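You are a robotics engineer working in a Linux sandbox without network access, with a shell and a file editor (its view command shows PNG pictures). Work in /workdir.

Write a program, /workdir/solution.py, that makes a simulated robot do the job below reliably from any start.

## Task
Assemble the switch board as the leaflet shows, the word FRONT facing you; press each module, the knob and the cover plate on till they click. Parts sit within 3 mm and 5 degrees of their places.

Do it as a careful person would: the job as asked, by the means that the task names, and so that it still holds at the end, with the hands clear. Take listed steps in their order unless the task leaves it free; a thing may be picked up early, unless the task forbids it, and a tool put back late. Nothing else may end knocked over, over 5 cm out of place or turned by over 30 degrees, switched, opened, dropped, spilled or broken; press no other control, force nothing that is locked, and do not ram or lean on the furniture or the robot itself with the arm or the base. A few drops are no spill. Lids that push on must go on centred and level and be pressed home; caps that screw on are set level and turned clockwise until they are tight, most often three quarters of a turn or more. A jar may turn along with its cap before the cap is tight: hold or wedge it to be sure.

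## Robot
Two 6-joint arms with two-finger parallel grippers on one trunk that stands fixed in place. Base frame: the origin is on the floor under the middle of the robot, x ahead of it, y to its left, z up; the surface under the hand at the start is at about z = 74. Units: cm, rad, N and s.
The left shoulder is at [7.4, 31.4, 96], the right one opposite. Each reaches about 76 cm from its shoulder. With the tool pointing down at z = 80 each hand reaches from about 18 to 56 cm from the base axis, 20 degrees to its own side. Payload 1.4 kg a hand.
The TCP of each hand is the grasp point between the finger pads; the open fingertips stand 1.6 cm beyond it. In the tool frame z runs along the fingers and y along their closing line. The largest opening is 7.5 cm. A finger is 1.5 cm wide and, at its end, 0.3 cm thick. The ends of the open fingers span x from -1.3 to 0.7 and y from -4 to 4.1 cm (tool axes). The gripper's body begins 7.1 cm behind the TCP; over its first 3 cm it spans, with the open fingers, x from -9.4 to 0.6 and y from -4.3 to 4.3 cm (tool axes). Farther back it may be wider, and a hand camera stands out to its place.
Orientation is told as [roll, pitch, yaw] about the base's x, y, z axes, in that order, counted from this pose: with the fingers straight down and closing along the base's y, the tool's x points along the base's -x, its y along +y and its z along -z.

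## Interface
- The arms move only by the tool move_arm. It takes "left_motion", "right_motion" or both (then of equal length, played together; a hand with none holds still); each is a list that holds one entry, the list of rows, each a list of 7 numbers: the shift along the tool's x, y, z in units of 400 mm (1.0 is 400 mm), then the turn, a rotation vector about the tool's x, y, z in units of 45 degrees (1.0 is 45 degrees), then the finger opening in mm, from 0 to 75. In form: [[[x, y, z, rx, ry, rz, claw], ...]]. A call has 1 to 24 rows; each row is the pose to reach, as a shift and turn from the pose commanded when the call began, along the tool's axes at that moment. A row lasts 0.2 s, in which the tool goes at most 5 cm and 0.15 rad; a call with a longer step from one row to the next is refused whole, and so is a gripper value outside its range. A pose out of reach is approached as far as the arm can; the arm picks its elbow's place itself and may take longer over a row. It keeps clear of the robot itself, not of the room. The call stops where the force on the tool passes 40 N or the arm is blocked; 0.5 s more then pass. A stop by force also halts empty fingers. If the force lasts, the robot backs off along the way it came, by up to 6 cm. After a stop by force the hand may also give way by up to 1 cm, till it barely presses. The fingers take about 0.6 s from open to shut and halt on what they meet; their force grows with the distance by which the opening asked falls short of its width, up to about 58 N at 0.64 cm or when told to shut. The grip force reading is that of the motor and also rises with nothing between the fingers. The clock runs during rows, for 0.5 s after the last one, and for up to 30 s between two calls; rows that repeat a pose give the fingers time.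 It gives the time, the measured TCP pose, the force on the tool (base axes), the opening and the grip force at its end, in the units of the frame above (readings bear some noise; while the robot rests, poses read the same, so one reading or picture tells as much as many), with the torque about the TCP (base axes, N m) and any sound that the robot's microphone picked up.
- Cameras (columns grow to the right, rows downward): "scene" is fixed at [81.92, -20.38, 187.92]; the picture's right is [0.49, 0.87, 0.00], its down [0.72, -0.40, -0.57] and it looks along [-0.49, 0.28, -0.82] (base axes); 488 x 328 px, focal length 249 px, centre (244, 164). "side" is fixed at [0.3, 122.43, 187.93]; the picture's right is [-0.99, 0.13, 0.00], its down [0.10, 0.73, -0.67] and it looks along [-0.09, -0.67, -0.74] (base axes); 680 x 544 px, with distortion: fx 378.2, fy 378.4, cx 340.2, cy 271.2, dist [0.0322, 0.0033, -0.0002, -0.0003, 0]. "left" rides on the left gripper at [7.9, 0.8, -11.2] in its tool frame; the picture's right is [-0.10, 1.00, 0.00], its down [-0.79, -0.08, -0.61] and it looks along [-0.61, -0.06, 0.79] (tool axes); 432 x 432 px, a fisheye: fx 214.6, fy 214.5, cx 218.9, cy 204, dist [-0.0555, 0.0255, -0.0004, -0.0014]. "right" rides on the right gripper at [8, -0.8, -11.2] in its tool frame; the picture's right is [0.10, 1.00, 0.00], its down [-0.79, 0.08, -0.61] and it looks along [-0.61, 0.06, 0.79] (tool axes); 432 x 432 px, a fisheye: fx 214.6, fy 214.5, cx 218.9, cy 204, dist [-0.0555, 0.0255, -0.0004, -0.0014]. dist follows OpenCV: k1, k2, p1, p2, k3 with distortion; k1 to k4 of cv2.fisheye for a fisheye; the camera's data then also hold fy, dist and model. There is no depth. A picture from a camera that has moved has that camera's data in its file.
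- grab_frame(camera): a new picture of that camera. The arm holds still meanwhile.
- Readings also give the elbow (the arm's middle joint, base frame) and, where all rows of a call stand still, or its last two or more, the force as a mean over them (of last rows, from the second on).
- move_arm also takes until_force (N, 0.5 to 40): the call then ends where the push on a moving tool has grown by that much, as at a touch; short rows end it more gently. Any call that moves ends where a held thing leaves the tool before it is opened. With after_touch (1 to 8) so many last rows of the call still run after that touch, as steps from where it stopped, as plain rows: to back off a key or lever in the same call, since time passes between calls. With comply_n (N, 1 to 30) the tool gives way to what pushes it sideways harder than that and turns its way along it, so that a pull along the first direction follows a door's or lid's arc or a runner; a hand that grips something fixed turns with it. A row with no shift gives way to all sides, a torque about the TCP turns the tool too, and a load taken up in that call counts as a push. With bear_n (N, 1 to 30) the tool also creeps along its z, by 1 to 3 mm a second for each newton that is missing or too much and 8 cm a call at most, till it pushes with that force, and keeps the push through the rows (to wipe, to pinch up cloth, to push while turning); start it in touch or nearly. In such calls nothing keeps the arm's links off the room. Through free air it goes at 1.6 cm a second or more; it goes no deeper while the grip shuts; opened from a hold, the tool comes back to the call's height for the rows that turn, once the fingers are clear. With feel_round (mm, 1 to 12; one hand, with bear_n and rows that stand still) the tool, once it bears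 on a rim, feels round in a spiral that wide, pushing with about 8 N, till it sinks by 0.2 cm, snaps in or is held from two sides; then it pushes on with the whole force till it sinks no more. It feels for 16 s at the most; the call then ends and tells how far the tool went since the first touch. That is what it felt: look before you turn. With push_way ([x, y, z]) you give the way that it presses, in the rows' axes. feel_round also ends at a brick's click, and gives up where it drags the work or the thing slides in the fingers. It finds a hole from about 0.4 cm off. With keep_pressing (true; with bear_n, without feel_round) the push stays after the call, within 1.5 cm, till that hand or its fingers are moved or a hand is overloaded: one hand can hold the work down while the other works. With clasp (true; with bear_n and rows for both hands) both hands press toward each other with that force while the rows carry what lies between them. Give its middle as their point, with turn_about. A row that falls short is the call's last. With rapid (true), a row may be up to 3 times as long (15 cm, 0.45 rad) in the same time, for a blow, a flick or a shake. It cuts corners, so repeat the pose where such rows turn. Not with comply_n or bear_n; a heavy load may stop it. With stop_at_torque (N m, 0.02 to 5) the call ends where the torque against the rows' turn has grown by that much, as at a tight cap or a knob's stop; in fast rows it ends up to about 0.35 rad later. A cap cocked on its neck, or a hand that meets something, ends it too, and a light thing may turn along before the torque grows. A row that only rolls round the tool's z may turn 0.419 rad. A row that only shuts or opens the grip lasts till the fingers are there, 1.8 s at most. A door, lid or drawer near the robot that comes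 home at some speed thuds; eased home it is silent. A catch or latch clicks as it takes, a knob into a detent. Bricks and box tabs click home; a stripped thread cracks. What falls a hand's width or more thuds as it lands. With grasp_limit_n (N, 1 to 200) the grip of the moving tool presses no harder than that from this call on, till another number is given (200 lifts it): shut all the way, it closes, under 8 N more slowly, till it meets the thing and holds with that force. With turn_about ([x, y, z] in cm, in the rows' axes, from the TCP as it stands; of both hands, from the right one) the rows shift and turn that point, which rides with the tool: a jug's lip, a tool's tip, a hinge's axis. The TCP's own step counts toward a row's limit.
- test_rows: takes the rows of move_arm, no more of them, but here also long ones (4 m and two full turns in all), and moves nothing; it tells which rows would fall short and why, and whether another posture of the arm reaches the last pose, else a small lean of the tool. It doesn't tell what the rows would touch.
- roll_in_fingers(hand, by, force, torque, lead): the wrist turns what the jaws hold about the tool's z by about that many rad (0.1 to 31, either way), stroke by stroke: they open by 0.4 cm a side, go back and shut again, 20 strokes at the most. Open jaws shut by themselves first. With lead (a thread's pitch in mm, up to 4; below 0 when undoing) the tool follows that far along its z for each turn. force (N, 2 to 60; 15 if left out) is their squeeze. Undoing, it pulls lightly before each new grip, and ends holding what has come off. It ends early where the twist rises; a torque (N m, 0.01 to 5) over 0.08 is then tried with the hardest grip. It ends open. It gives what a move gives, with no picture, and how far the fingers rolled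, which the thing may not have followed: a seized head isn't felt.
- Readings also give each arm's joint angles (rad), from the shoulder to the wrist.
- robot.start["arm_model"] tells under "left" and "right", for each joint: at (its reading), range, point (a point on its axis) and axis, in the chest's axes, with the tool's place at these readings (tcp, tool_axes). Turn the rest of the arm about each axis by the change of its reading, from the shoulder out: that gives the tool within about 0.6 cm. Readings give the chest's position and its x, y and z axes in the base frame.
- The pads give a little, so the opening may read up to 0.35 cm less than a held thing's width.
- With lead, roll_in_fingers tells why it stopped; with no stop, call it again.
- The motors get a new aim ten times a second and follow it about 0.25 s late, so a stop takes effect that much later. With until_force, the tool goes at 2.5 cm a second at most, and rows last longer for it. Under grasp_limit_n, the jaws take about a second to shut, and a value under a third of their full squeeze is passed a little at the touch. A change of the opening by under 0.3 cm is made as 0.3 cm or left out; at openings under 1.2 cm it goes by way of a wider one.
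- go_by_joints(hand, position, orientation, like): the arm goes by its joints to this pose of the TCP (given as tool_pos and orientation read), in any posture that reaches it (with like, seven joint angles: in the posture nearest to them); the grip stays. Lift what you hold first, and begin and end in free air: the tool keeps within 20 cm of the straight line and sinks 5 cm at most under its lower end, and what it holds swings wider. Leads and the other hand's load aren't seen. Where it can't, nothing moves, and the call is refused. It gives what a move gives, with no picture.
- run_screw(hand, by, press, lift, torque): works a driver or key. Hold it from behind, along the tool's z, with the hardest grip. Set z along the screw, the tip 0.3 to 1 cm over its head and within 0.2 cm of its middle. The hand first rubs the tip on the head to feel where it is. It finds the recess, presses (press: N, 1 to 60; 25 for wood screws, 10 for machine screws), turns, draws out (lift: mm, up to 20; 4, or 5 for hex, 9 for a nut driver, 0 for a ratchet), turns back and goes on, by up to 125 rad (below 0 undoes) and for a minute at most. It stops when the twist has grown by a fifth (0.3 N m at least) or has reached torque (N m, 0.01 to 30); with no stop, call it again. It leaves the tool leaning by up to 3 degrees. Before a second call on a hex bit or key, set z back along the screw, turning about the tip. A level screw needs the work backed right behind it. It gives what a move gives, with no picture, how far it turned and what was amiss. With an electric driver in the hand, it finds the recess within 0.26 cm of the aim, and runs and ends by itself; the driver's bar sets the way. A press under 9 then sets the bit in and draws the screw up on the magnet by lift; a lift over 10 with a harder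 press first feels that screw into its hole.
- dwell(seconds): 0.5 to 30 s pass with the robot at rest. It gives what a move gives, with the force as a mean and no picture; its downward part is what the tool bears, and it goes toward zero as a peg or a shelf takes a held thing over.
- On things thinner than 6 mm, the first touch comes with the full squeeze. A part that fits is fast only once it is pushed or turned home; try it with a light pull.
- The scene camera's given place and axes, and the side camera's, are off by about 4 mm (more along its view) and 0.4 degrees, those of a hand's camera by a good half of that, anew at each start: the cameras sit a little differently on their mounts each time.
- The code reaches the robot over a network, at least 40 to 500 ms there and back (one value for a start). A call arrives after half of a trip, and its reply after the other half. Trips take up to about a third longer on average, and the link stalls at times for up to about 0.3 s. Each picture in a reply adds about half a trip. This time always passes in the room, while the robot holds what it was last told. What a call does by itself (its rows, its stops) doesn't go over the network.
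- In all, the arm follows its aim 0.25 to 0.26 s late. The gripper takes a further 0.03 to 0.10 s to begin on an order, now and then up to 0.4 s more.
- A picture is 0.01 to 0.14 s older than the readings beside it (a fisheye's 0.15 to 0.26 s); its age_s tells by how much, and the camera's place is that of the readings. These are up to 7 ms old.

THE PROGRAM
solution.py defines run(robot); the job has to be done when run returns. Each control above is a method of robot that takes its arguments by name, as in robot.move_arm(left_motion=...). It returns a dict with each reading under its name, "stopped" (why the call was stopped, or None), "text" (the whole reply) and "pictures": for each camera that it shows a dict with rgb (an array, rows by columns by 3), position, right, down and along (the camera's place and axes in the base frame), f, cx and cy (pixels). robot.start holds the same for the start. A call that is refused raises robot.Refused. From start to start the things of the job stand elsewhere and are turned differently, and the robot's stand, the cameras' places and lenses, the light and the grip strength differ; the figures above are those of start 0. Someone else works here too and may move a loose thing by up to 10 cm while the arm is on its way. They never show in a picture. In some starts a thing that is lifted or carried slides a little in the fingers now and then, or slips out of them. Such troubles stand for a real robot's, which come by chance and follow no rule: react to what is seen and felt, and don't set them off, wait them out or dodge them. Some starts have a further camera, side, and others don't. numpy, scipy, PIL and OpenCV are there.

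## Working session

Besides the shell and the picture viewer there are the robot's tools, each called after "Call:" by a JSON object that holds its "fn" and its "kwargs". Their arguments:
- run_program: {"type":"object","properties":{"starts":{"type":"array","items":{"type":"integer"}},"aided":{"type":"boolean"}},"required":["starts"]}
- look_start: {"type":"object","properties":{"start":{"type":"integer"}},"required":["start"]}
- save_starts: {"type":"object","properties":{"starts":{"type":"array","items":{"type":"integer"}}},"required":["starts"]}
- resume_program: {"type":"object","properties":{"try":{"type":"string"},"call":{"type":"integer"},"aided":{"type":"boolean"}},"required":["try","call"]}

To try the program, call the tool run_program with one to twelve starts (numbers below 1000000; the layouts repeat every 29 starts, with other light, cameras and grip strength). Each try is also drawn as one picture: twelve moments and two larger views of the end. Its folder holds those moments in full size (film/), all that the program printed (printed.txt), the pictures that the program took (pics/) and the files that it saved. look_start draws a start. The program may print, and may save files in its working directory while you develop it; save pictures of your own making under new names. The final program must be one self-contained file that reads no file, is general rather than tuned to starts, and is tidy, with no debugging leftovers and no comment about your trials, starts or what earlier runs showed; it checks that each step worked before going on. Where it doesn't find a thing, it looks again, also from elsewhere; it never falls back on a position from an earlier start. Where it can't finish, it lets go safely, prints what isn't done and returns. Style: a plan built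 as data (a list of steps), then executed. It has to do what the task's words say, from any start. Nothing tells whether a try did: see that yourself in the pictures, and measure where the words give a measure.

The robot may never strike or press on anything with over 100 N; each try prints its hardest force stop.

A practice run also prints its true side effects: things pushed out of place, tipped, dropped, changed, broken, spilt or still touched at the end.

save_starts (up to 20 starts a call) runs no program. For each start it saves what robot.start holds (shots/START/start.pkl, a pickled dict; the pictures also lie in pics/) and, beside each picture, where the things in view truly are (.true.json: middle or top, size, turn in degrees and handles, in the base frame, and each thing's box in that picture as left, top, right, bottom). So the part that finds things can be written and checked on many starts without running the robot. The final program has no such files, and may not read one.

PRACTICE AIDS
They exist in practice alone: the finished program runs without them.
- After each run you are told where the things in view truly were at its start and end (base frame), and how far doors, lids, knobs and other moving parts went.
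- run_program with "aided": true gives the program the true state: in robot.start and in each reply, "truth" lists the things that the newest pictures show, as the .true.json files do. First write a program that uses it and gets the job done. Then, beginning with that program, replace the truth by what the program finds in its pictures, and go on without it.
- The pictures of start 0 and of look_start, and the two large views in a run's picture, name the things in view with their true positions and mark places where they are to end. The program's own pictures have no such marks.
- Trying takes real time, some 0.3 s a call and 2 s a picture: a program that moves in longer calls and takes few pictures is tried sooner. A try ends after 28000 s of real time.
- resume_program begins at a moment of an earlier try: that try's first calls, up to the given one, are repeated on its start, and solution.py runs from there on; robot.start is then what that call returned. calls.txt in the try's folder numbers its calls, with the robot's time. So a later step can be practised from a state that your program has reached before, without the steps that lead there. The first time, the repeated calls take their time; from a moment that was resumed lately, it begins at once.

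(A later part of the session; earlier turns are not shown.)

```bash
cd /workdir && cat src/a_geometry.py src/b_parts.py src/c0_view.py
```

```text
import cmath
import contextlib
import functools
import itertools
import math
import re
from collections import Counter, namedtuple
from dataclasses import dataclass

import cv2
import numpy as np
from scipy.linalg import block_diag
from scipy.spatial.transform import Rotation

# ---------------------------------------------------------------- geometry (cm, degrees)

X, Y, Z = np.eye(3)
FINGERS_DOWN = np.diag([-1.0, 1.0, -1.0])


def turn(vector):
    """The rotation matrix of a rotation vector (rad)."""
    return cv2.Rodrigues(np.asarray(vector, float))[0]


def turn_vector(rotation):
    sine = 0.5 * (rotation - rotation.T)[[2, 0, 1], [1, 2, 0]]
    angle = math.atan2(np.linalg.norm(sine), (np.trace(rotation) - 1) / 2)
    return sine / np.sinc(angle / math.pi) if angle < 3 else Rotation.from_matrix(rotation).as_rotvec()


def square(matrix):
    """The rotation nearest to a matrix."""
    left, _, right = np.linalg.svd(matrix)
    return left @ right


def about(axis, degrees):
    return turn(np.asarray(axis) * math.radians(degrees))


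def pose(rotation=None, place=(0, 0, 0)):
    matrix = np.eye(4)
    if rotation is not None:
        matrix[:3, :3] = rotation
    matrix[:3, 3] = place
    return matrix


def inverse(matrix):
    return pose(matrix[:3, :3].T, -matrix[:3, :3].T @ matrix[:3, 3])


def apply(matrix, points):
    return np.asarray(points, float) @ matrix[:3, :3].T + matrix[:3, 3]


def shifted(matrix, shift):
    return pose(matrix[:3, :3], matrix[:3, 3] + shift)


def turned(matrix, rotation, pivot):
    """A pose after a rotation about a point."""
    return pose(rotation @ matrix[:3, :3], pivot + rotation @ (matrix[:3, 3] - pivot))


def spun(matrix, count):
    """A pose at even steps of a full turn about its own z."""
    return [matrix @ pose(about(Z, 360 * n / count)) for n in range(count)]


def difference(a, b):
    """The shift and the turn (rad) that lead from pose b to pose a."""
    return np.r_[a[:3, 3] - b[:3, 3], turn_vector(a[:3, :3] @ b[:3, :3].T)]


def nudged(matrix, change):
    return pose(square(turn(change[3:]) @ matrix[:3, :3]), matrix[:3, 3] + change[:3])


def blend(a, b, share):
    return nudged(a, share * difference(b, a))


def apart(a, b):
    """Distance and angle between two poses."""
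    change = difference(a, b)
    return float(np.linalg.norm(change[:3])), math.degrees(np.linalg.norm(change[3:]))


def heading(vector):
    return math.degrees(math.atan2(vector[1], vector[0]))


def wrap(degrees, period=360):
    return (degrees + period / 2) % period - period / 2


def unit(vectors):
    return vectors / np.maximum(np.linalg.norm(vectors, axis=-1, keepdims=True), 1e-9)


def reach2d(a, b):
    return math.hypot(a[0] - b[0], a[1] - b[1])


# ---------------------------------------------------------------- the things of the job

WHITE, RED, GREEN, BLACK, DARK, CREAM, SHADE, TEAL, BROWN, WOOD = range(10)
Solid = namedtuple("Solid", "low high paint round")
Grip = namedtuple("Grip", "point axis width depths")


@dataclass(eq=False)
class Kind:
    name: str
    shape: "Shape"
    rests: list
    symmetry: int
    grips: list
    usual_rests: int = 1


def box(width, length, bottom, top, paint, x=0.0, y=0.0):
    return Solid((x - width / 2, y - length / 2, bottom), (x + width / 2, y + length / 2, top), paint, False)


def disc(diameter, bottom, top, paint, x=0.0, y=0.0):
    return box(diameter, diameter, bottom, top, paint, x, y)._replace(round=True)


def outline(solid, spacing):
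    """Points along a solid's edges, with the edges' directions."""
    low, high = np.array(solid.low), np.array(solid.high)
    levels = (high[2],) if high[2] - low[2] < 0.05 else (low[2], high[2])
    if solid.round:
        radius = (high[0] - low[0]) / 2
        angles = np.linspace(0, 2 * math.pi, max(8, int(7 * radius / spacing)), endpoint=False)
        ring = np.c_[np.cos(angles), np.sin(angles), 0 * angles]
        return np.vstack([np.c_[radius * ring + [*(low + high)[:2] / 2, z], np.cross(Z, ring)] for z in levels])
    lines = []
    for axis in range(len(levels) + 1):
        spans = [(low[0], high[0]), (low[1], high[1]), levels]
        count = max(1, int((high[axis] - low[axis]) / spacing))
        spans[axis] = low[axis] + (high[axis] - low[axis]) * (np.arange(count) + 0.5) / count
        points = np.stack(np.meshgrid(*spans), -1).reshape(-1, 3)
        lines.append(np.c_[points, np.tile(np.eye(3)[axis], (len(points), 1))])
    return np.vstack(lines)


class Shape:
    """A rigid thing made of boxes and upright cylinders; SHADE patches stand for holes."""

    def __init__(self, solids, spacing=0.25, bulk=None):
        self.solids, self.bulk = solids, Shape(bulk) if bulk else self
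        self.low, self.high, self.paint, self.round = (np.array(column) for column in zip(*solids))
        self.bounds = np.array([self.low.min(0), self.high.max(0)])
        self.middle = self.bounds.mean(0)
        self.radius = np.linalg.norm(self.bounds[1] - self.middle)
        self.points, self.tangents = np.hsplit(np.vstack([outline(solid, spacing) for solid in solids]), 2)

    def cast(self, origin, rays):
        """Where rays first meet the shape: the distance, the solid and the axis of the face."""
        rays = np.where(np.abs(rays) < 1e-9, 1e-9, rays)
        a, b = ((corner - origin).T[:, :, None] / rays.T[:, None] for corner in (self.low, self.high))
        enter, leave = np.minimum(a, b), np.maximum(a, b)
        for index in np.flatnonzero(self.round):
            offset = (origin - (self.low[index] + self.high[index]) / 2)[:2]
            radius = (self.high[index, 0] - self.low[index, 0]) / 2
            level, along = (rays[:, :2] ** 2).sum(1), rays[:, :2] @ offset
            root = along ** 2 - level * (offset @ offset - radius ** 2)
            half = np.where(root > 0, np.sqrt(np.abs(root)), -1.0)
            enter[:2, index], leave[:2, index] = (-along - half) / level, (-along + half) / level
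        near = enter.max(0)
        near = np.where((near < leave.min(0)) & (near > 0), near, np.inf)
        solid, ray = near.argmin(0), np.arange(len(rays))
        return near[solid, ray], solid, enter[:, solid, ray].argmax(0)

    def distance(self, points):
        """How far points lie outside the shape."""
        half = (self.high - self.low) / 2
        beyond = np.abs(points[..., None, :] - self.low - half) - half
        radial = np.linalg.norm((beyond + half)[..., self.round, :2], axis=-1) - half[self.round, 0]
        beyond[..., self.round, :2] = np.stack([radial, np.minimum(radial, 0)], -1)
        outside = np.linalg.norm(np.maximum(beyond, 0), axis=-1) + np.minimum(beyond.max(-1), 0)
        holes = self.paint == SHADE
        in_hole = -beyond[..., holes, :2].max(-1).min(-1, initial=np.inf)
        return np.maximum(outside[..., ~holes].min(-1), in_hole)


TABLE = 74.0
PITCH, BACK_ROW, FRONT_ROW = 2.25, 3.85, -3.85
FRAME_TOP, BODY, HEAD_TOP, KNOB_TOP, COVER_TOP = 4.0, 2.2, 3.25, 1.7, 0.8
TRAY_FLOOR, RAILS, SHAFT = 0.4, 2.2, 0.95
SLOTS = [(-2.5, BACK_ROW, 1), (-1.5, BACK_ROW, 1), (-0.5, BACK_ROW, 1), (0.5, BACK_ROW, 1), (2, BACK_ROW, 2),
         (-2.5, FRONT_ROW, 1), (-1.5, FRONT_ROW, 1), (0, FRONT_ROW, 2), (1.5, FRONT_ROW, 1), (2.5, FRONT_ROW, 1)]
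UPRIGHT, ON_SIDE, ON_END, ON_HEAD = np.eye(3), about(Y, 85), about(X, 83.5), about(Y, 180)


def module_kind(name, pitches, paint, marks=(), symmetry=2):
    width, middle = pitches * PITCH - 0.06, (BODY + HEAD_TOP) / 2
    solids = [box(pitches * PITCH - 0.45, 4.0, 0, BODY, DARK), box(width, 4.5, BODY, HEAD_TOP, paint), *marks]
    grips = [Grip((0, 0, middle), Y, 4.5, (0.55, -0.1)), Grip((0, 0, middle), X, width, (0.55,)),
             Grip((0, 0, HEAD_TOP / 2), Z, HEAD_TOP + 0.1, (0.5, -0.1))]
    rests = [UPRIGHT, ON_SIDE, ON_SIDE.T, ON_END, ON_END.T, ON_HEAD]
    return Kind(name, Shape(solids, bulk=[box(width, 4.5, 0, HEAD_TOP + 0.1, DARK), *marks]), rests, symmetry, grips,
                3 if pitches == 1 else 1)


def knob_kind():
    solids = [disc(2.7, 0, KNOB_TOP, BLACK), disc(1.6, KNOB_TOP, KNOB_TOP + 0.01, WHITE)]
    grips = [Grip((0, 0, KNOB_TOP / 2), about(Z, angle) @ Y, 2.7, (0.3, -0.2, -0.55)) for angle in range(0, 180, 15)]
    grips.append(Grip((0, 0, KNOB_TOP / 2), Z, KNOB_TOP, (0.5,)))
    return Kind("knob", Shape(solids), [UPRIGHT, about(Y, 90), ON_HEAD], 24, grips)


def frame_kind():
    solids = [box(17, 15.2, 0, FRAME_TOP, CREAM)]
    solids += [box(pitches * PITCH - 0.3, 4.12, FRAME_TOP, FRAME_TOP + 0.01, SHADE, column * PITCH, row)
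               for column, row, pitches in SLOTS]
    grips = [Grip((0, -6.76, 3.2), Y, 1.69, (0.3,)), Grip((4.5, 6.76, 3.2), Y, 1.69, (0.3,))]
    grips += [Grip((x, row, 3.2), X, 1.9, (0.3,)) for x in (-7.55, 7.55) for row in (BACK_ROW, FRONT_ROW)]
    return Kind("frame", Shape(solids, 0.4), [UPRIGHT], 1, grips)


def cover_kind():
    solids = [box(2.53, 17, 0, COVER_TOP, BROWN, x) for x in (-8.135, 8.135)] + [box(13.8, 2.96, 0, COVER_TOP, BROWN)]
    solids += [box(13.8, 2.28, 0, COVER_TOP, BROWN, 0, y) for y in (-7.36, 7.36)]
    grips = [Grip((0, 0, COVER_TOP / 2), Y, 2.96, (0.1,))]
    grips += [Grip((x, row, COVER_TOP / 2), X, 2.53, (0.1,)) for x in (-8.135, 8.135) for row in (BACK_ROW, FRONT_ROW)]
    return Kind("cover", Shape(solids, 0.4), [UPRIGHT], 2, grips)


def tray_kind(name, width, length):
    solids = [box(width - 0.7, length - 0.7, 0, TRAY_FLOOR, TEAL)]
    solids += [box(0.35, length - 2, 0, 1.4, TEAL, side * (width - 0.35) / 2) for side in (-1, 1)]
    solids += [box(width - 2, 0.35, 0, 1.4, TEAL, 0, side * (length - 0.35) / 2) for side in (-1, 1)]
    return Kind(name, Shape(solids, 0.9), [UPRIGHT], 4 if width == length else 2, [])


WHITE_SWITCH = module_kind("white switch", 1, WHITE)
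RED_SWITCH = module_kind("red switch", 1, RED)
PILOT_LIGHT = module_kind("pilot light", 1, GREEN)
BLANK = module_kind("blank", 1, BLACK)
REGULATOR = module_kind("fan regulator", 2, WHITE, [disc(0.55, HEAD_TOP, 4.3, DARK)])
OUTLET = module_kind("outlet", 2, WHITE, [disc(size, HEAD_TOP, HEAD_TOP + 0.01, DARK, x, y) for size, x, y in
                                          ((0.7, 0, 1.17), (0.5, -0.95, -0.87), (0.5, 0.95, -0.87))], 1)
KNOB, FRAME, COVER = knob_kind(), frame_kind(), cover_kind()
MODULE_TRAY, COVER_TRAY = tray_kind("module tray", 27, 25), tray_kind("cover tray", 25, 25)
TRAYS, SQUARE_MODULES = [MODULE_TRAY, COVER_TRAY], [REGULATOR, OUTLET]
PARTS = [WHITE_SWITCH, RED_SWITCH, PILOT_LIGHT, BLANK, REGULATOR, OUTLET, KNOB]

RESTING = (0.8, 0.8, 0.03, 0.003, 0.003, 0.15)
IN_HAND = (0.025, 0.15, 0.3, 0.02, 0.08, 0.02)
ANYHOW = (0.5, 0.5, 0.8, 0.06, 0.06, 0.1)
TUMBLED = (2.0, 2.0, 1.0, 0.12, 0.12, 0.15)
ANYWHERE = (4.0, 4.0, 0.03, 0.003, 0.003, 0.3)


class Thing:
    """A thing, where it is taken to be, and how far a picture may change that (cm, rad)."""

    def __init__(self, kind, place=None, slack=RESTING, shape=None):
        self.kind, self.pose, self.slack, self.shape = kind, place, slack, shape or kind.shape
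        self.crosswise = 0.0

    def suspect(self, evidence):
        """Take in evidence that this is the regulator, which looks square but isn't, lying across its pose."""
        self.crosswise += evidence * (self.kind is REGULATOR)

    def at(self, place):
        return Thing(self.kind, place, self.slack, self.shape)

    @property
    def middle(self):
        return apply(self.pose, self.shape.middle)


def resting(kind, rotation, spot, floor):
    """The pose of a thing that lies on a floor with its middle over a spot."""
    middle = rotation @ kind.shape.middle
    return pose(rotation, (spot[0] - middle[0], spot[1] - middle[1], floor - (kind.shape.points @ rotation[2]).min()))

# ---------------------------------------------------------------- pictures

FINGER = [(-0.7, 1.6, 0.3), (-2.1, 0.1, 0.8), (-3.5, -1.4, 1.35), (-5.3, -3.4, 2.6), (-9.6, -5.0, 3.0), (-9.6, -8, 3.0)]
FINGER_FRONT, FINGERTIP, PADS = 0.65, 1.6, (0, 0, 1.1)
GRIPPER_ROW, SIGHT = 268, 47.0

# For each paint: the share, mean and spread of its tones in light, shade and gloss, measured from the table's tone.
PAINT_TONES = {
    WHITE: [(0.76, (-0.31, 0.30, 0.65), (0.03, 0.035, 0.28)), (0.18, (-0.32, 0.29, 0.05), (0.035, 0.03, 0.26)),
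            (0.06, (-0.2, 0.19, -0.1), (0.07, 0.06, 0.4))],
    RED: [(0.74, (0.78, 0.23, -0.46), (0.12, 0.05, 0.38)), (0.26, (0.48, 0.30, -0.31), (0.18, 0.05, 0.5))],
    GREEN: [(0.9, (-1.15, -0.20, -0.15), (0.15, 0.07, 0.4)), (0.1, (-0.66, 0.10, 0.5), (0.16, 0.12, 0.35))],
    BLACK: [(0.5, (-0.32, 0.35, -0.52), (0.03, 0.033, 0.38)), (0.22, (-0.54, 0.39, -1.45), (0.15, 0.05, 0.33)),
            (0.2, (-0.13, 0.18, -1.2), (0.09, 0.07, 0.38)), (0.08, (-0.315, 0.335, 0.35), (0.02, 0.025, 0.35))],
    DARK: [(0.58, (-0.33, 0.36, -0.16), (0.03, 0.033, 0.32)), (0.24, (-0.41, 0.37, -1.15), (0.08, 0.05, 0.35)),
           (0.18, (-0.17, 0.23, -0.95), (0.07, 0.06, 0.3))],
    CREAM: [(0.92, (-0.28, 0.23, 0.76), (0.025, 0.033, 0.18)), (0.08, (-0.27, 0.19, 0.35), (0.03, 0.03, 0.2))],
    SHADE: [(0.75, (-0.24, 0.16, -0.22), (0.04, 0.04, 0.28)), (0.1, (-0.23, 0.13, -0.6), (0.05, 0.04, 0.32)),
            (0.15, (-0.11, 0.07, -0.22), (0.03, 0.03, 0.25))],
    TEAL: [(0.62, (-0.71, 0.40, -0.32), (0.06, 0.03, 0.25)), (0.26, (-0.54, 0.38, 0.01), (0.06, 0.03, 0.24)),
           (0.12, (-0.65, 0.37, -0.9), (0.12, 0.05, 0.28))],
    BROWN: [(0.8, (0.0, 0.01, -0.33), (0.04, 0.055, 0.22)), (0.2, (-0.12, 0.18, 0.1), (0.07, 0.07, 0.3))],
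    WOOD: [(0.7, (0.02, -0.03, -0.12), (0.04, 0.07, 0.25)), (0.14, (-0.09, 0.16, 0.25), (0.04, 0.04, 0.18)),
           (0.1, (-0.20, 0.27, 0.63), (0.04, 0.04, 0.2)), (0.06, (0.03, -0.03, -0.7), (0.045, 0.06, 0.28))],
}


def finger_sections(gap, side):
    """The corners of a finger's cross-sections, from its tip to its root."""
    return np.array([[(x, side * (gap / 2 + y), z) for x in (back, FINGER_FRONT) for y in (0, thickness)]
                     for back, z, thickness in FINGER])


def sample(image, pixels):
    pixels = pixels.astype(np.float32)
    return cv2.remap(image, pixels[..., 0], pixels[..., 1], cv2.INTER_LINEAR)


def tones(rgb):
    """Redness, blueness and brightness, all logarithmic."""
    levels = np.log(rgb + np.float32(6))
    return np.dstack([levels[..., 0] - levels[..., 1], levels[..., 2] - levels[..., 1], levels.mean(2)])


def wood_tone(picture):
    """The tone of the table in a picture: the measure for that camera's colours."""
    every = tones(picture["rgb"][:GRIPPER_ROW]).reshape(-1, 3)
    return np.median(every[(every[:, 0] > 0.15) & (every[:, 1] < -0.1)], axis=0)


def paint_odds(tone):
    """For each pixel, how likely each paint is, as a share of the likeliest one."""
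    odds = np.full((*tone.shape[:2], len(PAINT_TONES)), 0.02, np.float32)
    for paint, clusters in PAINT_TONES.items():
        for share, mean, spread in clusters:
            squares = np.square((tone - np.float32(mean)) / np.float32(spread)) @ np.ones(3, np.float32)
            odds[..., paint] += share / math.prod(spread) * np.exp(-0.5 * np.minimum(squares, 80))
    return odds / odds.max(2, keepdims=True)


def camera_reading(picture):
    return pose(square(np.array([picture["right"], picture["down"], picture["along"]]).T), picture["position"])


class View:
    """A picture of a hand's camera, and the true pose of that hand as far as it is known."""

    def __init__(self, picture, mount, tool, gap, wood):
        self.rgb = picture["rgb"]
        self.focus = np.array([picture["f"], picture["fy"]])
        self.centre = np.array([picture["cx"], picture["cy"]])
        self.lens = [*picture["dist"][::-1], 1]
        self.mount, self.tool = mount, tool
        self.image = cv2.GaussianBlur(self.rgb.astype(np.float32), (0, 0), 0.6)
        self.free = self.free_pixels(gap)
        self.odds = paint_odds(tones(self.image) - wood)
        self.scores = np.log(self.odds + 0.03) * self.free[..., None]

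    @property
    def camera(self):
        return self.tool @ self.mount

    def project(self, points):
        """The pixels of points in the camera's frame."""
        off_axis = np.hypot(points[..., 0], points[..., 1]) + 1e-9
        angle = np.arctan2(off_axis, points[..., 2])
        scale = angle * np.polyval(self.lens, angle ** 2) / off_axis
        return points[..., :2] * scale[..., None] * self.focus + self.centre

    def rays(self, pixels):
        offset = (pixels - self.centre) / self.focus
        angle = bent = np.linalg.norm(offset, axis=-1) + 1e-9
        for _ in range(3):
            angle = bent / np.polyval(self.lens, angle ** 2)
        return np.concatenate([offset * (np.sin(angle) / bent)[..., None], np.cos(angle)[..., None]], -1)

    def pixels(self, points):
        return self.project(apply(inverse(self.camera), points))

    def on_level(self, pixels, height):
        """Where the rays of pixels meet a level plane."""
        rays = self.rays(pixels) @ self.camera[:3, :3].T
        return self.camera[:3, 3] + rays * (height - self.camera[2, 3]) / np.minimum(rays[..., 2:], -1e-3)

    def free_pixels(self, gap):
        """The part of the picture that lies within the lens and beside the fingers."""
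        free = np.zeros(self.rgb.shape[:2], np.uint8)
        cv2.circle(free, np.rint(self.centre).astype(int), 226, 1, -1)
        free[:3] = free[GRIPPER_ROW:] = free[:, 0] = free[:, -1] = 0
        for side in (-1, 1):
            corners = np.rint(self.project(apply(inverse(self.mount), finger_sections(gap, side)))).astype(np.int32)
            for pair in zip(corners, corners[1:]):
                cv2.fillConvexPoly(free, cv2.convexHull(np.vstack(pair)), 0)
        return cv2.erode(free, np.ones((7, 7), np.uint8)).astype(np.float32)

    def fingers_aside(self, gap):
        """How far along their closing line the open fingers stand from where the camera's mount has them."""
        shifts, found = np.linspace(-0.8, 0.8, 65), []
        for side in (-1, 1):
            edge = np.linspace(*finger_sections(gap, side)[[0, 2], 0], 24)
            pixels = self.project(apply(inverse(self.mount), edge + shifts[:, None, None] * Y))
            contrast = np.linalg.norm(sample(self.image, pixels + (1, 0)) - sample(self.image, pixels - (1, 0)), axis=2)
            found.append(shifts[np.sqrt(contrast).sum(1).argmax()])
        return np.mean(found)

    def indices(self, pixels):
        column, row = np.moveaxis(np.clip(np.rint(pixels).astype(int), 0, len(self.free) - 1), -1, 0)
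        return row, column

    def shows(self, pixels):
        return self.free[self.indices(pixels)] > 0

    def share_in_sight(self, thing):
        points = apply(inverse(self.camera) @ thing.pose, thing.shape.points)
        return np.mean(self.shows(self.project(points)) & (np.linalg.norm(points, axis=1) < SIGHT))

    def overlooks(self, thing):
        """Whether the picture shows a thing well enough, and enough from above, to tell what it is."""
        return self.share_in_sight(thing) > 0.6 and unit(self.camera[:3, 3] - thing.middle)[2] > 0.5

    def gains(self, pixels, things):
        """How much better each paint would explain pixels than the things do, and how far off these are."""
        distance, _, paint, _ = self.cast(things, self.rays(pixels))
        row, column = self.indices(pixels)
        return self.scores[row, column] - self.scores[row, column, paint][:, None], distance

    def cast(self, things, rays):
        """For each ray: the distance, the thing, the paint and the face that it meets."""
        distance = np.full(len(rays), np.inf)
        who, paint, face = (np.full(len(rays), value) for value in (-1, WOOD, -1))
        for number, thing in enumerate(things):
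            camera = inverse(thing.pose) @ self.camera
            local, middle = rays @ camera[:3, :3].T, thing.shape.middle - camera[:3, 3]
            near = np.flatnonzero(middle @ middle - (local @ middle) ** 2 < thing.shape.radius ** 2)
            if len(near):
                length, solid, axis = thing.shape.cast(camera[:3, 3], local[near])
                first = length < distance[near]
                near, solid = near[first], solid[first]
                distance[near], who[near] = length[first], number
                paint[near], face[near] = thing.shape.paint[solid], axis[first]
        paint[(paint == CREAM) & (face != 2)] = SHADE
        return distance, who, paint, face
```

```bash
cd /workdir && cat src/c1_fit.py src/c2_find.py src/d0_kinematics.py
```

```text
# ---------------------------------------------------------------- laying the things' edges on a picture

Edges = namedtuple("Edges", "owner points pixels normals before after")


def visible_edges(view, things, others=()):
    """The edge points of things that the picture should show, with the paints on their two sides."""
    owner = np.concatenate([np.full(len(thing.shape.points), number) for number, thing in enumerate(things)])
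    points = np.vstack([thing.shape.points for thing in things])
    poses = [inverse(view.camera) @ thing.pose for thing in things]
    seen = np.vstack([apply(place, thing.shape.points) for place, thing in zip(poses, things)])
    tangents = np.vstack([thing.shape.tangents @ place[:3, :3].T for place, thing in zip(poses, things)])
    pixels = view.project(seen)
    keep = view.shows(pixels) & (np.linalg.norm(seen, axis=1) < SIGHT)
    owner, points, seen, tangents, pixels = (column[keep] for column in (owner, points, seen, tangents, pixels))
    normals = unit(view.project(seen + 0.01 * tangents) - pixels)[:, ::-1] * (1, -1)
    rays = np.vstack([unit(seen), view.rays(pixels - 1.3 * normals), view.rays(pixels + 1.3 * normals)])
    distance, who, paint, face = (column.reshape(3, -1) for column in view.cast([*things, *others], rays))
    crease = (face[1] != face[2]) & (paint[1] <= DARK)
    keep = (distance[0] > np.linalg.norm(seen, axis=1) - 0.06) & ((paint[1] != paint[2]) | crease)
    keep &= (who[1] == owner) | (who[2] == owner)
    return Edges(*(column[keep] for column in (owner, points, pixels, normals, paint[1], paint[2])))


def find_edges(view, edges, reach):
    """Across each edge, the offset of the likeliest step in the picture, and how well it fits the paints."""
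    offsets = np.arange(-reach - 0.5, reach + 0.51, 0.5)
    line = edges.pixels[:, None] + edges.normals[:, None] * offsets[:, None]
    across, along = edges.normals[:, None], (edges.normals[:, ::-1] * (1, -1))[:, None]
    near, far = (sum(sample(view.image, line + side * across + shift * along) for shift in (-1.2, 0, 1.2)) / 3
                 for side in (-1, 1))
    contrast = np.linalg.norm(far - near, axis=2)
    worth = contrast / (contrast + 3 + 0.05 * (near + far).mean(2)) * np.exp(-0.5 * (offsets / reach) ** 2)
    for side, paint in ((-1, edges.before), (1, edges.after)):
        odds = [view.odds[(*view.indices(line + side * step * across), paint[:, None])] for step in (2, 3.2)]
        worth *= (0.1 + np.maximum(odds[0], 0.8 * odds[1])) ** 0.7
    worth = (worth * view.free[view.indices(line)])[:, 1:-1]
    worth *= (contrast[:, 1:-1] >= contrast[:, :-2]) & (contrast[:, 1:-1] > contrast[:, 2:])
    best, index = worth.argmax(1), np.arange(len(line))
    left, peak, right = (contrast[index, best + step] for step in range(3))
    between = np.clip(0.5 * (left - right) / np.minimum(left - 2 * peak + right, -1e-6), -1, 1)
    return offsets[best + 1] + 0.5 * between, worth[index, best]


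def fit(view, things, hand_spread, reaches, others=()):
    """Move the hand and the things till the edges match; returns how unsure the hand's pose is then."""
    expected_tool, expected = view.tool, [thing.pose for thing in things]
    size = 6 * (len(things) + 1)
    for reach in reaches:
        edges = visible_edges(view, things, others)
        if not len(edges.owner):
            return hand_spread
        offsets, worth = find_edges(view, edges, reach)
        targets, scale = edges.pixels + edges.normals * offsets[:, None], max(0.6, reach / 4)
        for _ in range(2):
            poses, to_camera = np.array([thing.pose for thing in things])[edges.owner], inverse(view.camera)
            points = np.einsum("nij,nj->ni", poses[:, :3, :3], edges.points) + poses[:, :3, 3]
            seen = view.project(apply(to_camera, points) + np.vstack([0 * X, 1e-3 * to_camera[:3, :3].T])[:, None])
            slope = ((seen[1:] - seen[0]) * edges.normals).sum(2).T * 1e3
            miss = ((targets - seen[0]) * edges.normals).sum(1)
            weight = 0.5 * worth / (1 + (miss / scale) ** 2) ** 2 / scale ** 2
            loose = np.array([thing.slack is not IN_HAND for thing in things])[edges.owner]
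            rows = np.zeros((len(miss), len(things) + 1, 6))
            rows[:, 0] = -np.c_[slope, np.cross(points - view.tool[:3, 3], slope)] * loose[:, None]
            rows[np.arange(len(miss)), edges.owner + 1] = np.c_[slope, np.cross(points - poses[:, :3, 3], slope)]
            rows = rows.reshape(-1, size)
            priors = block_diag(np.linalg.inv(hand_spread), *(stiffness(thing, view, reach) for thing in things))
            drift = np.concatenate([difference(view.tool, expected_tool),
                                    *(difference(thing.pose, place) for thing, place in zip(things, expected))])
            normal = rows.T @ (rows * weight[:, None]) + priors
            step = np.linalg.solve(normal, rows.T @ (weight * miss) - priors @ drift).reshape(-1, 6)
            moved = nudged(view.tool, step[0])
            carried, view.tool = moved @ inverse(view.tool), moved
            for number, thing in enumerate(things):
                thing.pose = nudged(thing.pose, step[number + 1])
                if thing.slack is IN_HAND:
                    thing.pose, expected[number] = carried @ thing.pose, carried @ expected[number]
    return np.linalg.inv(normal)[:6, :6]


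def stiffness(thing, view, reach):
    """How firmly a thing keeps its pose; in the wide first rounds the scene moves as one."""
    if thing.slack is IN_HAND:
        at_pads = np.kron(np.eye(2), view.tool[:3, :3].T)
        at_pads[:3, 3:] = np.cross(apply(view.tool, PADS) - thing.pose[:3, 3], view.tool[:3, :3].T)
        return at_pads.T / np.square(thing.slack) @ at_pads
    together = thing.slack is RESTING and reach > 8
    return np.diag(1 / np.square(np.minimum(thing.slack, (0.06, 0.06, 1, 1, 1, 0.015)) if together else thing.slack))

# ---------------------------------------------------------------- finding things

Search = namedtuple("Search", "kinds paints height cell span step")
SEARCHES = [Search(TRAYS, [TEAL], 0.6, 0.5, 8, 4), Search([FRAME], [CREAM], FRAME_TOP, 0.35, 6, 5),
            Search([COVER], [BROWN], COVER_TOP, 0.35, 6, 4),
            Search(PARTS, [WHITE, RED, GREEN, BLACK, DARK], 1.6, 0.17, 2.4, 15)]
LEAST_SUPPORT = {**dict.fromkeys(PARTS, 0.38), **dict.fromkeys(TRAYS, 0.03), BLANK: 0.24, KNOB: 0.24, COVER: 0.3, FRAME: 0.44}
SEARCH_FOR = {kind: search for search in SEARCHES for kind in search.kinds}
WORK_AREA = np.array([(18, -58), (72, 56)])
HAND_KNOWN = np.eye(6) * 1e-10
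WIDE_FIT, CLOSE_FIT = (14, 10, 6, 4, 3, 2.5), (6, 4, 3, 2.5)


def support(view, things, others=()):
    """For each thing: how many points of its edges should show, and how well the picture bears them out."""
    edges = visible_edges(view, things, others)
    worth = find_edges(view, edges, 2)[1] if len(edges.owner) else []
    counts = np.bincount(edges.owner, minlength=len(things))
    return counts, np.bincount(edges.owner, worth, len(things)) / np.maximum(counts, 1)


def gain(view, thing, others):
    """How much better a thing explains the pixels that it covers than what would be there without it; and their count."""
    outline_pixels = view.pixels(apply(thing.pose, thing.shape.points))
    low, high = np.clip([outline_pixels.min(0) - 1, outline_pixels.max(0) + 2], 0, len(view.free)).astype(int)
    stride = 1 + int((high - low).max() / 70)
    pixels = np.mgrid[low[0]:high[0]:stride, low[1]:high[1]:stride].reshape(2, -1).T
    gains, behind = view.gains(pixels, others)
    distance, _, paint, _ = view.cast([thing], view.rays(pixels))
    shown = np.flatnonzero((distance < behind) & view.shows(pixels))
    return gains[shown, paint[shown]].sum() * stride ** 2, len(shown) * stride ** 2


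def rating(view, thing, others):
    """How well a thing fits the picture, and whether that is good enough to believe in it."""
    (total, area), (_, (supported,)) = gain(view, thing, others), support(view, [thing], others)
    usual = any(rest[2] @ thing.pose[2, :3] > 0.9 for rest in thing.kind.rests[:thing.kind.usual_rests])
    believable = total > 0.6 * area and supported > LEAST_SUPPORT[thing.kind] + (0.07 if usual else 0.12)
    return max(total, 0) * (supported + 0.1) * (1 if usual else 0.75), believable


def bases_under(spot, things):
    """The trays and the frame, as far as they lie under a spot, each under its kind."""
    return {thing.kind: thing for thing in things if thing.kind in (FRAME, *TRAYS) and thing.slack is not IN_HAND and
            np.less(np.abs(apply(inverse(thing.pose), (*spot[:2], thing.pose[2, 3]))[:2]), thing.shape.bounds[1, :2]).all()}


def floor_under(spot, kind, others):
    """The height of what a thing would rest on at a spot."""
    bases = bases_under(spot, others) if kind in (COVER, *PARTS) else {}
    if FRAME in bases:
        shape, local = bases[FRAME].shape, apply(inverse(bases[FRAME].pose), (*spot[:2], TABLE))
        near = np.maximum(shape.low - local, local - shape.high)[:, :2].max(1) < 0.3 * kind.shape.radius
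        return TABLE + shape.high[near & ~shape.round, 2].max()
    return TABLE + max((TRAY_FLOOR if base is MODULE_TRAY else RAILS for base in bases), default=0)


def slack_at(thing, others):
    """A thing lies flat, unless it has come to lie on the board."""
    return ANYHOW if thing.kind in (COVER, *PARTS) and FRAME in bases_under(thing.middle, others) else RESTING


def ways_of_lying(kind):
    """The rests that differ in look, and for each the turn after which the outline repeats."""
    period = 90 if kind in SQUARE_MODULES else 360 // kind.symmetry
    return [(rest, period if abs(rest[2, 2]) > 0.9 else 360) for rest in kind.rests if rest[2, :2].sum() < 0.1]


def guesses(view, search, models, others, spot):
    """Slide each model over the picture round a spot, in all its ways of lying; the best fits come first."""
    floor = floor_under(spot, models[0].kind, others)
    inner = int(1.25 * max(model.shape.radius for model in models) / search.cell) + 3
    slide = int(search.span / search.cell)
    steps = search.cell * np.arange(-inner - slide, inner + slide + 1)
    grid = np.stack(np.meshgrid(spot[0] + steps, spot[1] + steps, floor + search.height), -1)[:, :, 0]
    gains, distance = view.gains(view.pixels(grid).reshape(-1, 2), others)
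    hidden = distance.reshape(grid.shape[:2]) < np.linalg.norm(grid - view.camera[:3, 3], axis=2) - 1.5
    gains = np.ascontiguousarray(gains.T.reshape(-1, *hidden.shape) * ~hidden)
    rays = unit(apply(inverse(view.camera), grid[slide:-slide, slide:-slide].reshape(-1, 3)))
    found = []
    for model in models:
        for rest, period in ways_of_lying(model.kind):
            for yaw in range(0, period, search.step):
                guess = model.at(resting(model.kind, about(Z, yaw) @ rest, spot, floor))
                _, who, paint, _ = (column.reshape(2 * inner + 1, -1) for column in view.cast([guess], rays))
                totals = sum(cv2.matchTemplate(gains[one], np.float32((paint == one) & (who == 0)), cv2.TM_CCORR)
                             for one in np.unique(paint[who == 0]))
                _, total, _, place = cv2.minMaxLoc(totals)
                guess.pose = shifted(guess.pose, search.cell * (np.r_[place, slide] - slide))
                found.append((total, guess))
    return [guess for _, guess in sorted(found, key=lambda entry: -entry[0])]


def twins(thing):
    """The poses in which a thing looks the same."""
    return spun(thing.pose, 4 if thing.kind is REGULATOR else thing.kind.symmetry)


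def alike(a, b):
    """Whether two guesses come to the same thing in much the same pose."""
    return a.kind is b.kind and any(np.less(apart(twin, b.pose), (1.5, 25)).all() for twin in twins(a))


def mark_contrast(view, thing):
    """How dark the faintest of the marks on a module's face is against its surroundings."""
    marks = (thing.shape.low + thing.shape.high)[2:] * (0.5, 0.5, 0) + HEAD_TOP * Z
    ring = np.array([about(Z, angle) @ X for angle in range(0, 360, 45)])
    inside, around = (sample(view.image, view.pixels(apply(thing.pose, marks[:, None] + radius * ring))).mean(2)
                      for radius in (0.13, 0.7))
    return (1 - inside.min(1) / (1 + np.median(around, axis=1))).min()


def by_its_marks(view, thing):
    """A square module as what its face shows it to be."""
    if thing.kind not in SQUARE_MODULES or thing.pose[2, 2] < 0.9:
        return thing
    variants = [Thing(OUTLET, place) for place in spun(thing.pose, 4)]
    variants.append(max((Thing(REGULATOR, variant.pose) for variant in variants), key=lambda one: one.pose[0, 1]))
    return max(variants, key=lambda variant: mark_contrast(view, variant))


def recognise(view, models, others, spot, tries=8):
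    """The thing that lies at a spot, or None."""
    tried, rated = [], []
    for guess in guesses(view, SEARCH_FOR[models[0].kind], models, others, spot):
        if any(alike(guess, other) for other in tried):
            continue
        tried.append(guess.at(guess.pose))
        guess.pose = resting(guess.kind, guess.pose[:3, :3], guess.middle, floor_under(guess.middle, guess.kind, others))
        guess.slack = slack_at(guess, others)
        fit(view, [guess], HAND_KNOWN, CLOSE_FIT, others)
        rated.append((*rating(view, guess, others), guess))
        if len(tried) == tries:
            break
    _, believable, best = max(rated, key=lambda entry: entry[0])
    return by_its_marks(view, best) if believable else None


def outline_matches(view, floor, cell=0.25):
    """The poses of the cover on a floor in which its outline lies best on the picture's edges, the best first."""
    plate, reach = np.zeros((81, 81), np.float32), cell * np.arange(-120, 121)
    for solid in COVER.shape.solids:
        cv2.rectangle(plate, *(np.rint(np.array([solid.low, solid.high])[:, :2] / cell).astype(int) + 40), 1, -1)
    marks = np.subtract(*np.abs(np.gradient(plate)))
    middle, found = view.on_level(view.centre - (0, 70), floor), []
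    for yaw in range(0, 180, 3):
        plane = pose(about(Z, yaw), middle)
        pixels = view.pixels(apply(plane, np.stack(np.meshgrid(reach, reach, COVER_TOP), -1)[:, :, 0]))
        slopes = [np.linalg.norm(slope, axis=2) for slope in np.gradient(np.log(sample(view.image, pixels) + 6), axis=(0, 1))]
        across = (slopes[0] - slopes[1]) / (slopes[0] + slopes[1] + 0.04) * view.shows(pixels)
        _, total, _, place = cv2.minMaxLoc(cv2.matchTemplate(across, marks, cv2.TM_CCORR))
        found.append((total, plane @ pose(None, (*reach[np.add(place, 40)], 0))))
    return [place for _, place in sorted(found, key=lambda entry: -entry[0])]


def by_outline(view, others):
    """The cover, which has nearly the table's colour, found by its outline alone; or None."""
    tries = []
    for floor in TABLE + np.array([0, RAILS, FRAME_TOP + 0.6]):
        for place in outline_matches(view, floor)[:3]:
            guess = Thing(COVER, place, TUMBLED)
            fit(view, [guess], HAND_KNOWN, WIDE_FIT[1:], others)
            (count,), (supported,) = support(view, [guess], others)
            borne = abs(guess.pose[2, 3] - floor_under(guess.middle, COVER, others) - 0.4) < 1.3
            tries.append((math.sqrt(count) * supported * view.overlooks(guess) * (1 if borne else 0.7), guess))
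    merit, best = max(tries, key=lambda entry: entry[0])
    if merit < 5.8:
        return None
    flat = resting(COVER, about(Z, heading(best.pose[:3, 0])), best.middle, floor_under(best.middle, COVER, others))
    lies_flat = np.less(apart(flat, best.pose), (0.6, 4)).all()
    return Thing(COVER, flat, slack_at(best, others)) if lies_flat else Thing(COVER, best.pose, ANYHOW)


def odd_spots(view, search, things):
    """Where the picture has patches of the sought paints that the things don't account for; large ones first."""
    pixels = np.mgrid[0:view.free.shape[1]:2, 0:GRIPPER_ROW:2].T
    gains, distance = (column.reshape(*pixels.shape[:2], -1) for column in view.gains(pixels.reshape(-1, 2), things))
    descent = view.rays(pixels) @ view.camera[2, :3]
    behind = view.camera[2, 3] + np.minimum(distance, 1e3) * descent[..., None]
    places = view.on_level(pixels, np.clip(behind, TABLE, TABLE + FRAME_TOP) + search.height)
    distance = np.linalg.norm(places - view.camera[:3, 3], axis=2)
    odd = (gains[..., search.paints].max(2) > 2) & (distance < SIGHT)
    odd &= (places[..., :2] > WORK_AREA[0]).all(2) & (places[..., :2] < WORK_AREA[1]).all(2)
    odd = cv2.morphologyEx(odd.astype(np.uint8), cv2.MORPH_OPEN, np.ones((3, 3), np.uint8))
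    areas, points = (2 * distance[odd > 0] / view.focus[0]) ** 2, places[odd > 0]
    spots, radius = [], search.kinds[0].shape.radius
    while len(points):
        centres = points[::1 + len(points) // 400]
        near = np.linalg.norm(centres[:, None] - points, axis=2) < 0.75 * radius
        best = near[(near @ areas).argmax()]
        if areas[best].sum() < 0.25 * radius ** 2:
            break
        spots.append(np.average(points[best], 0, areas[best]))
        left = np.linalg.norm(points - spots[-1], axis=1) > radius
        areas, points = areas[left], points[left]
    return spots


def align(view, things, others, hand_spread, wide):
    """Fit the hand and the things to a picture; where that fails from afar, start anew from other poses of the hand.

    Things that the picture doesn't bear out stay as they were and are returned, with the hand's new spread."""
    tool, poses, tries = view.tool, [thing.pose for thing in things], []
    reaches = WIDE_FIT if wide else CLOSE_FIT

    def start_from(change):
        view.tool = nudged(tool, change)
        for thing, place in zip(things, poses):
            thing.pose = view.tool @ inverse(tool) @ place if thing.slack is IN_HAND else place

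    for shift in (0 * X, X, -X, Y, -Y) if wide else (0 * X,):
        change = np.r_[1.6 * shift, 0 * Z]
        start_from(change)
        spread = fit(view, things, hand_spread, reaches, others)
        counts, supports = support(view, things, others)
        weak = np.array([supported < LEAST_SUPPORT[thing.kind] and thing.slack is not IN_HAND
                         for thing, supported in zip(things, supports)])
        if not weak.any() and not tries:
            return [], spread
        tries.append((counts @ supports * (0.7 if tries else 1), change, weak))
        if counts @ weak < 0.4 * counts.sum():
            break
    _, change, weak = max(tries, key=lambda entry: entry[0])
    doubted, trusted = ([thing for thing, bad in zip(things, weak) if bad == which] for which in (True, False))
    start_from(change)
    return doubted, fit(view, trusted, hand_spread, reaches, [*others, *doubted]) if trusted else hand_spread

# ---------------------------------------------------------------- arms

JOINTS = [0, 1, 3, 4, 5, 6]
ELBOW_NEARLY_STRAIGHT = 0.5


class Kinematics:
    """One arm: a swing, three pitch joints in one plane, a sideways bend and a roll."""

    def __init__(self, start, side):
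        model, chest = start["arm_model"][side], np.array(start["chest position"])
        self.home = np.array(model["at"])[JOINTS]
        self.limits = np.array(model["range"])[JOINTS]
        self.limits[2, 0] = ELBOW_NEARLY_STRAIGHT
        self.points = np.array(model["point"])[JOINTS] + chest
        self.axes = unit(np.array(model["axis"])[JOINTS])
        self.home_tool = pose(square(np.array(model["tool_axes"]).T), np.array(model["tcp"]) + chest)
        self.base, self.ahead = self.points[0], np.cross(self.axes[1], Z)
        wrist = self.points[5] + self.axes[5] * ((self.points[4] - self.points[5]) @ self.axes[5])
        self.wrist = apply(inverse(self.home_tool), wrist)
        self.links = [self.in_plane(link) for link in np.diff([*self.points[:4], wrist], axis=0)]

    def in_plane(self, vector):
        return complex(vector @ self.ahead, vector[2])

    def chain(self, angles):
        """The tool's pose, and its motion (shift, turn) for each joint."""
        moved, points, axes = np.eye(4), [], []
        for point, axis, change in zip(self.points, self.axes, angles - self.home):
            points.append(apply(moved, point))
            axes.append(moved[:3, :3] @ axis)
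            moved = moved @ turned(np.eye(4), turn(axis * change), point)
        tool = moved @ self.home_tool
        return tool, np.hstack([np.cross(axes, tool[:3, 3] - points), axes]).T

    def tool(self, angles):
        return self.chain(angles)[0]

    def angles(self, tool):
        """The joint angles for a pose of the tool; the elbow is straight where the arm is too short."""
        shoulder, upper, fore, hand = self.links
        wrist = apply(tool, self.wrist) - self.base
        swing = wrap(heading(wrist) - heading(self.ahead))
        back = about(Z, -swing)
        change = back @ tool[:3, :3] @ self.home_tool[:3, :3].T
        roll_axis, side = change @ self.axes[5], self.axes[1]
        bend = math.asin(side @ self.axes[5]) - math.asin(min(1, max(-1, side @ roll_axis)))
        pitch = cmath.phase(self.in_plane(roll_axis) / self.in_plane(self.axes[5]))
        span = self.in_plane(back @ wrist) - shoulder - hand * cmath.rect(1, pitch)
        cosine = (abs(span) ** 2 - abs(upper) ** 2 - abs(fore) ** 2) / (2 * abs(upper * fore))
        elbow = -math.acos(min(1, max(-1, cosine))) - cmath.phase(fore / upper)
        lift = cmath.phase(span / (upper + fore * cmath.rect(1, elbow)))
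        rest = turn(-self.axes[4] * bend) @ turn(side * pitch) @ change
        roll = turn_vector(rest) @ self.axes[5]
        angles = self.home + [math.radians(swing) * self.axes[0, 2], -lift, -elbow, lift + elbow - pitch, bend, roll]
        middle = self.limits.mean(1)
        return middle + wrap(angles - middle, 2 * math.pi)

    def margin(self, angles):
        """How far the joints stay from the ends of their ranges (rad)."""
        return np.minimum(angles - self.limits[:, 0], self.limits[:, 1] - angles).min()
```

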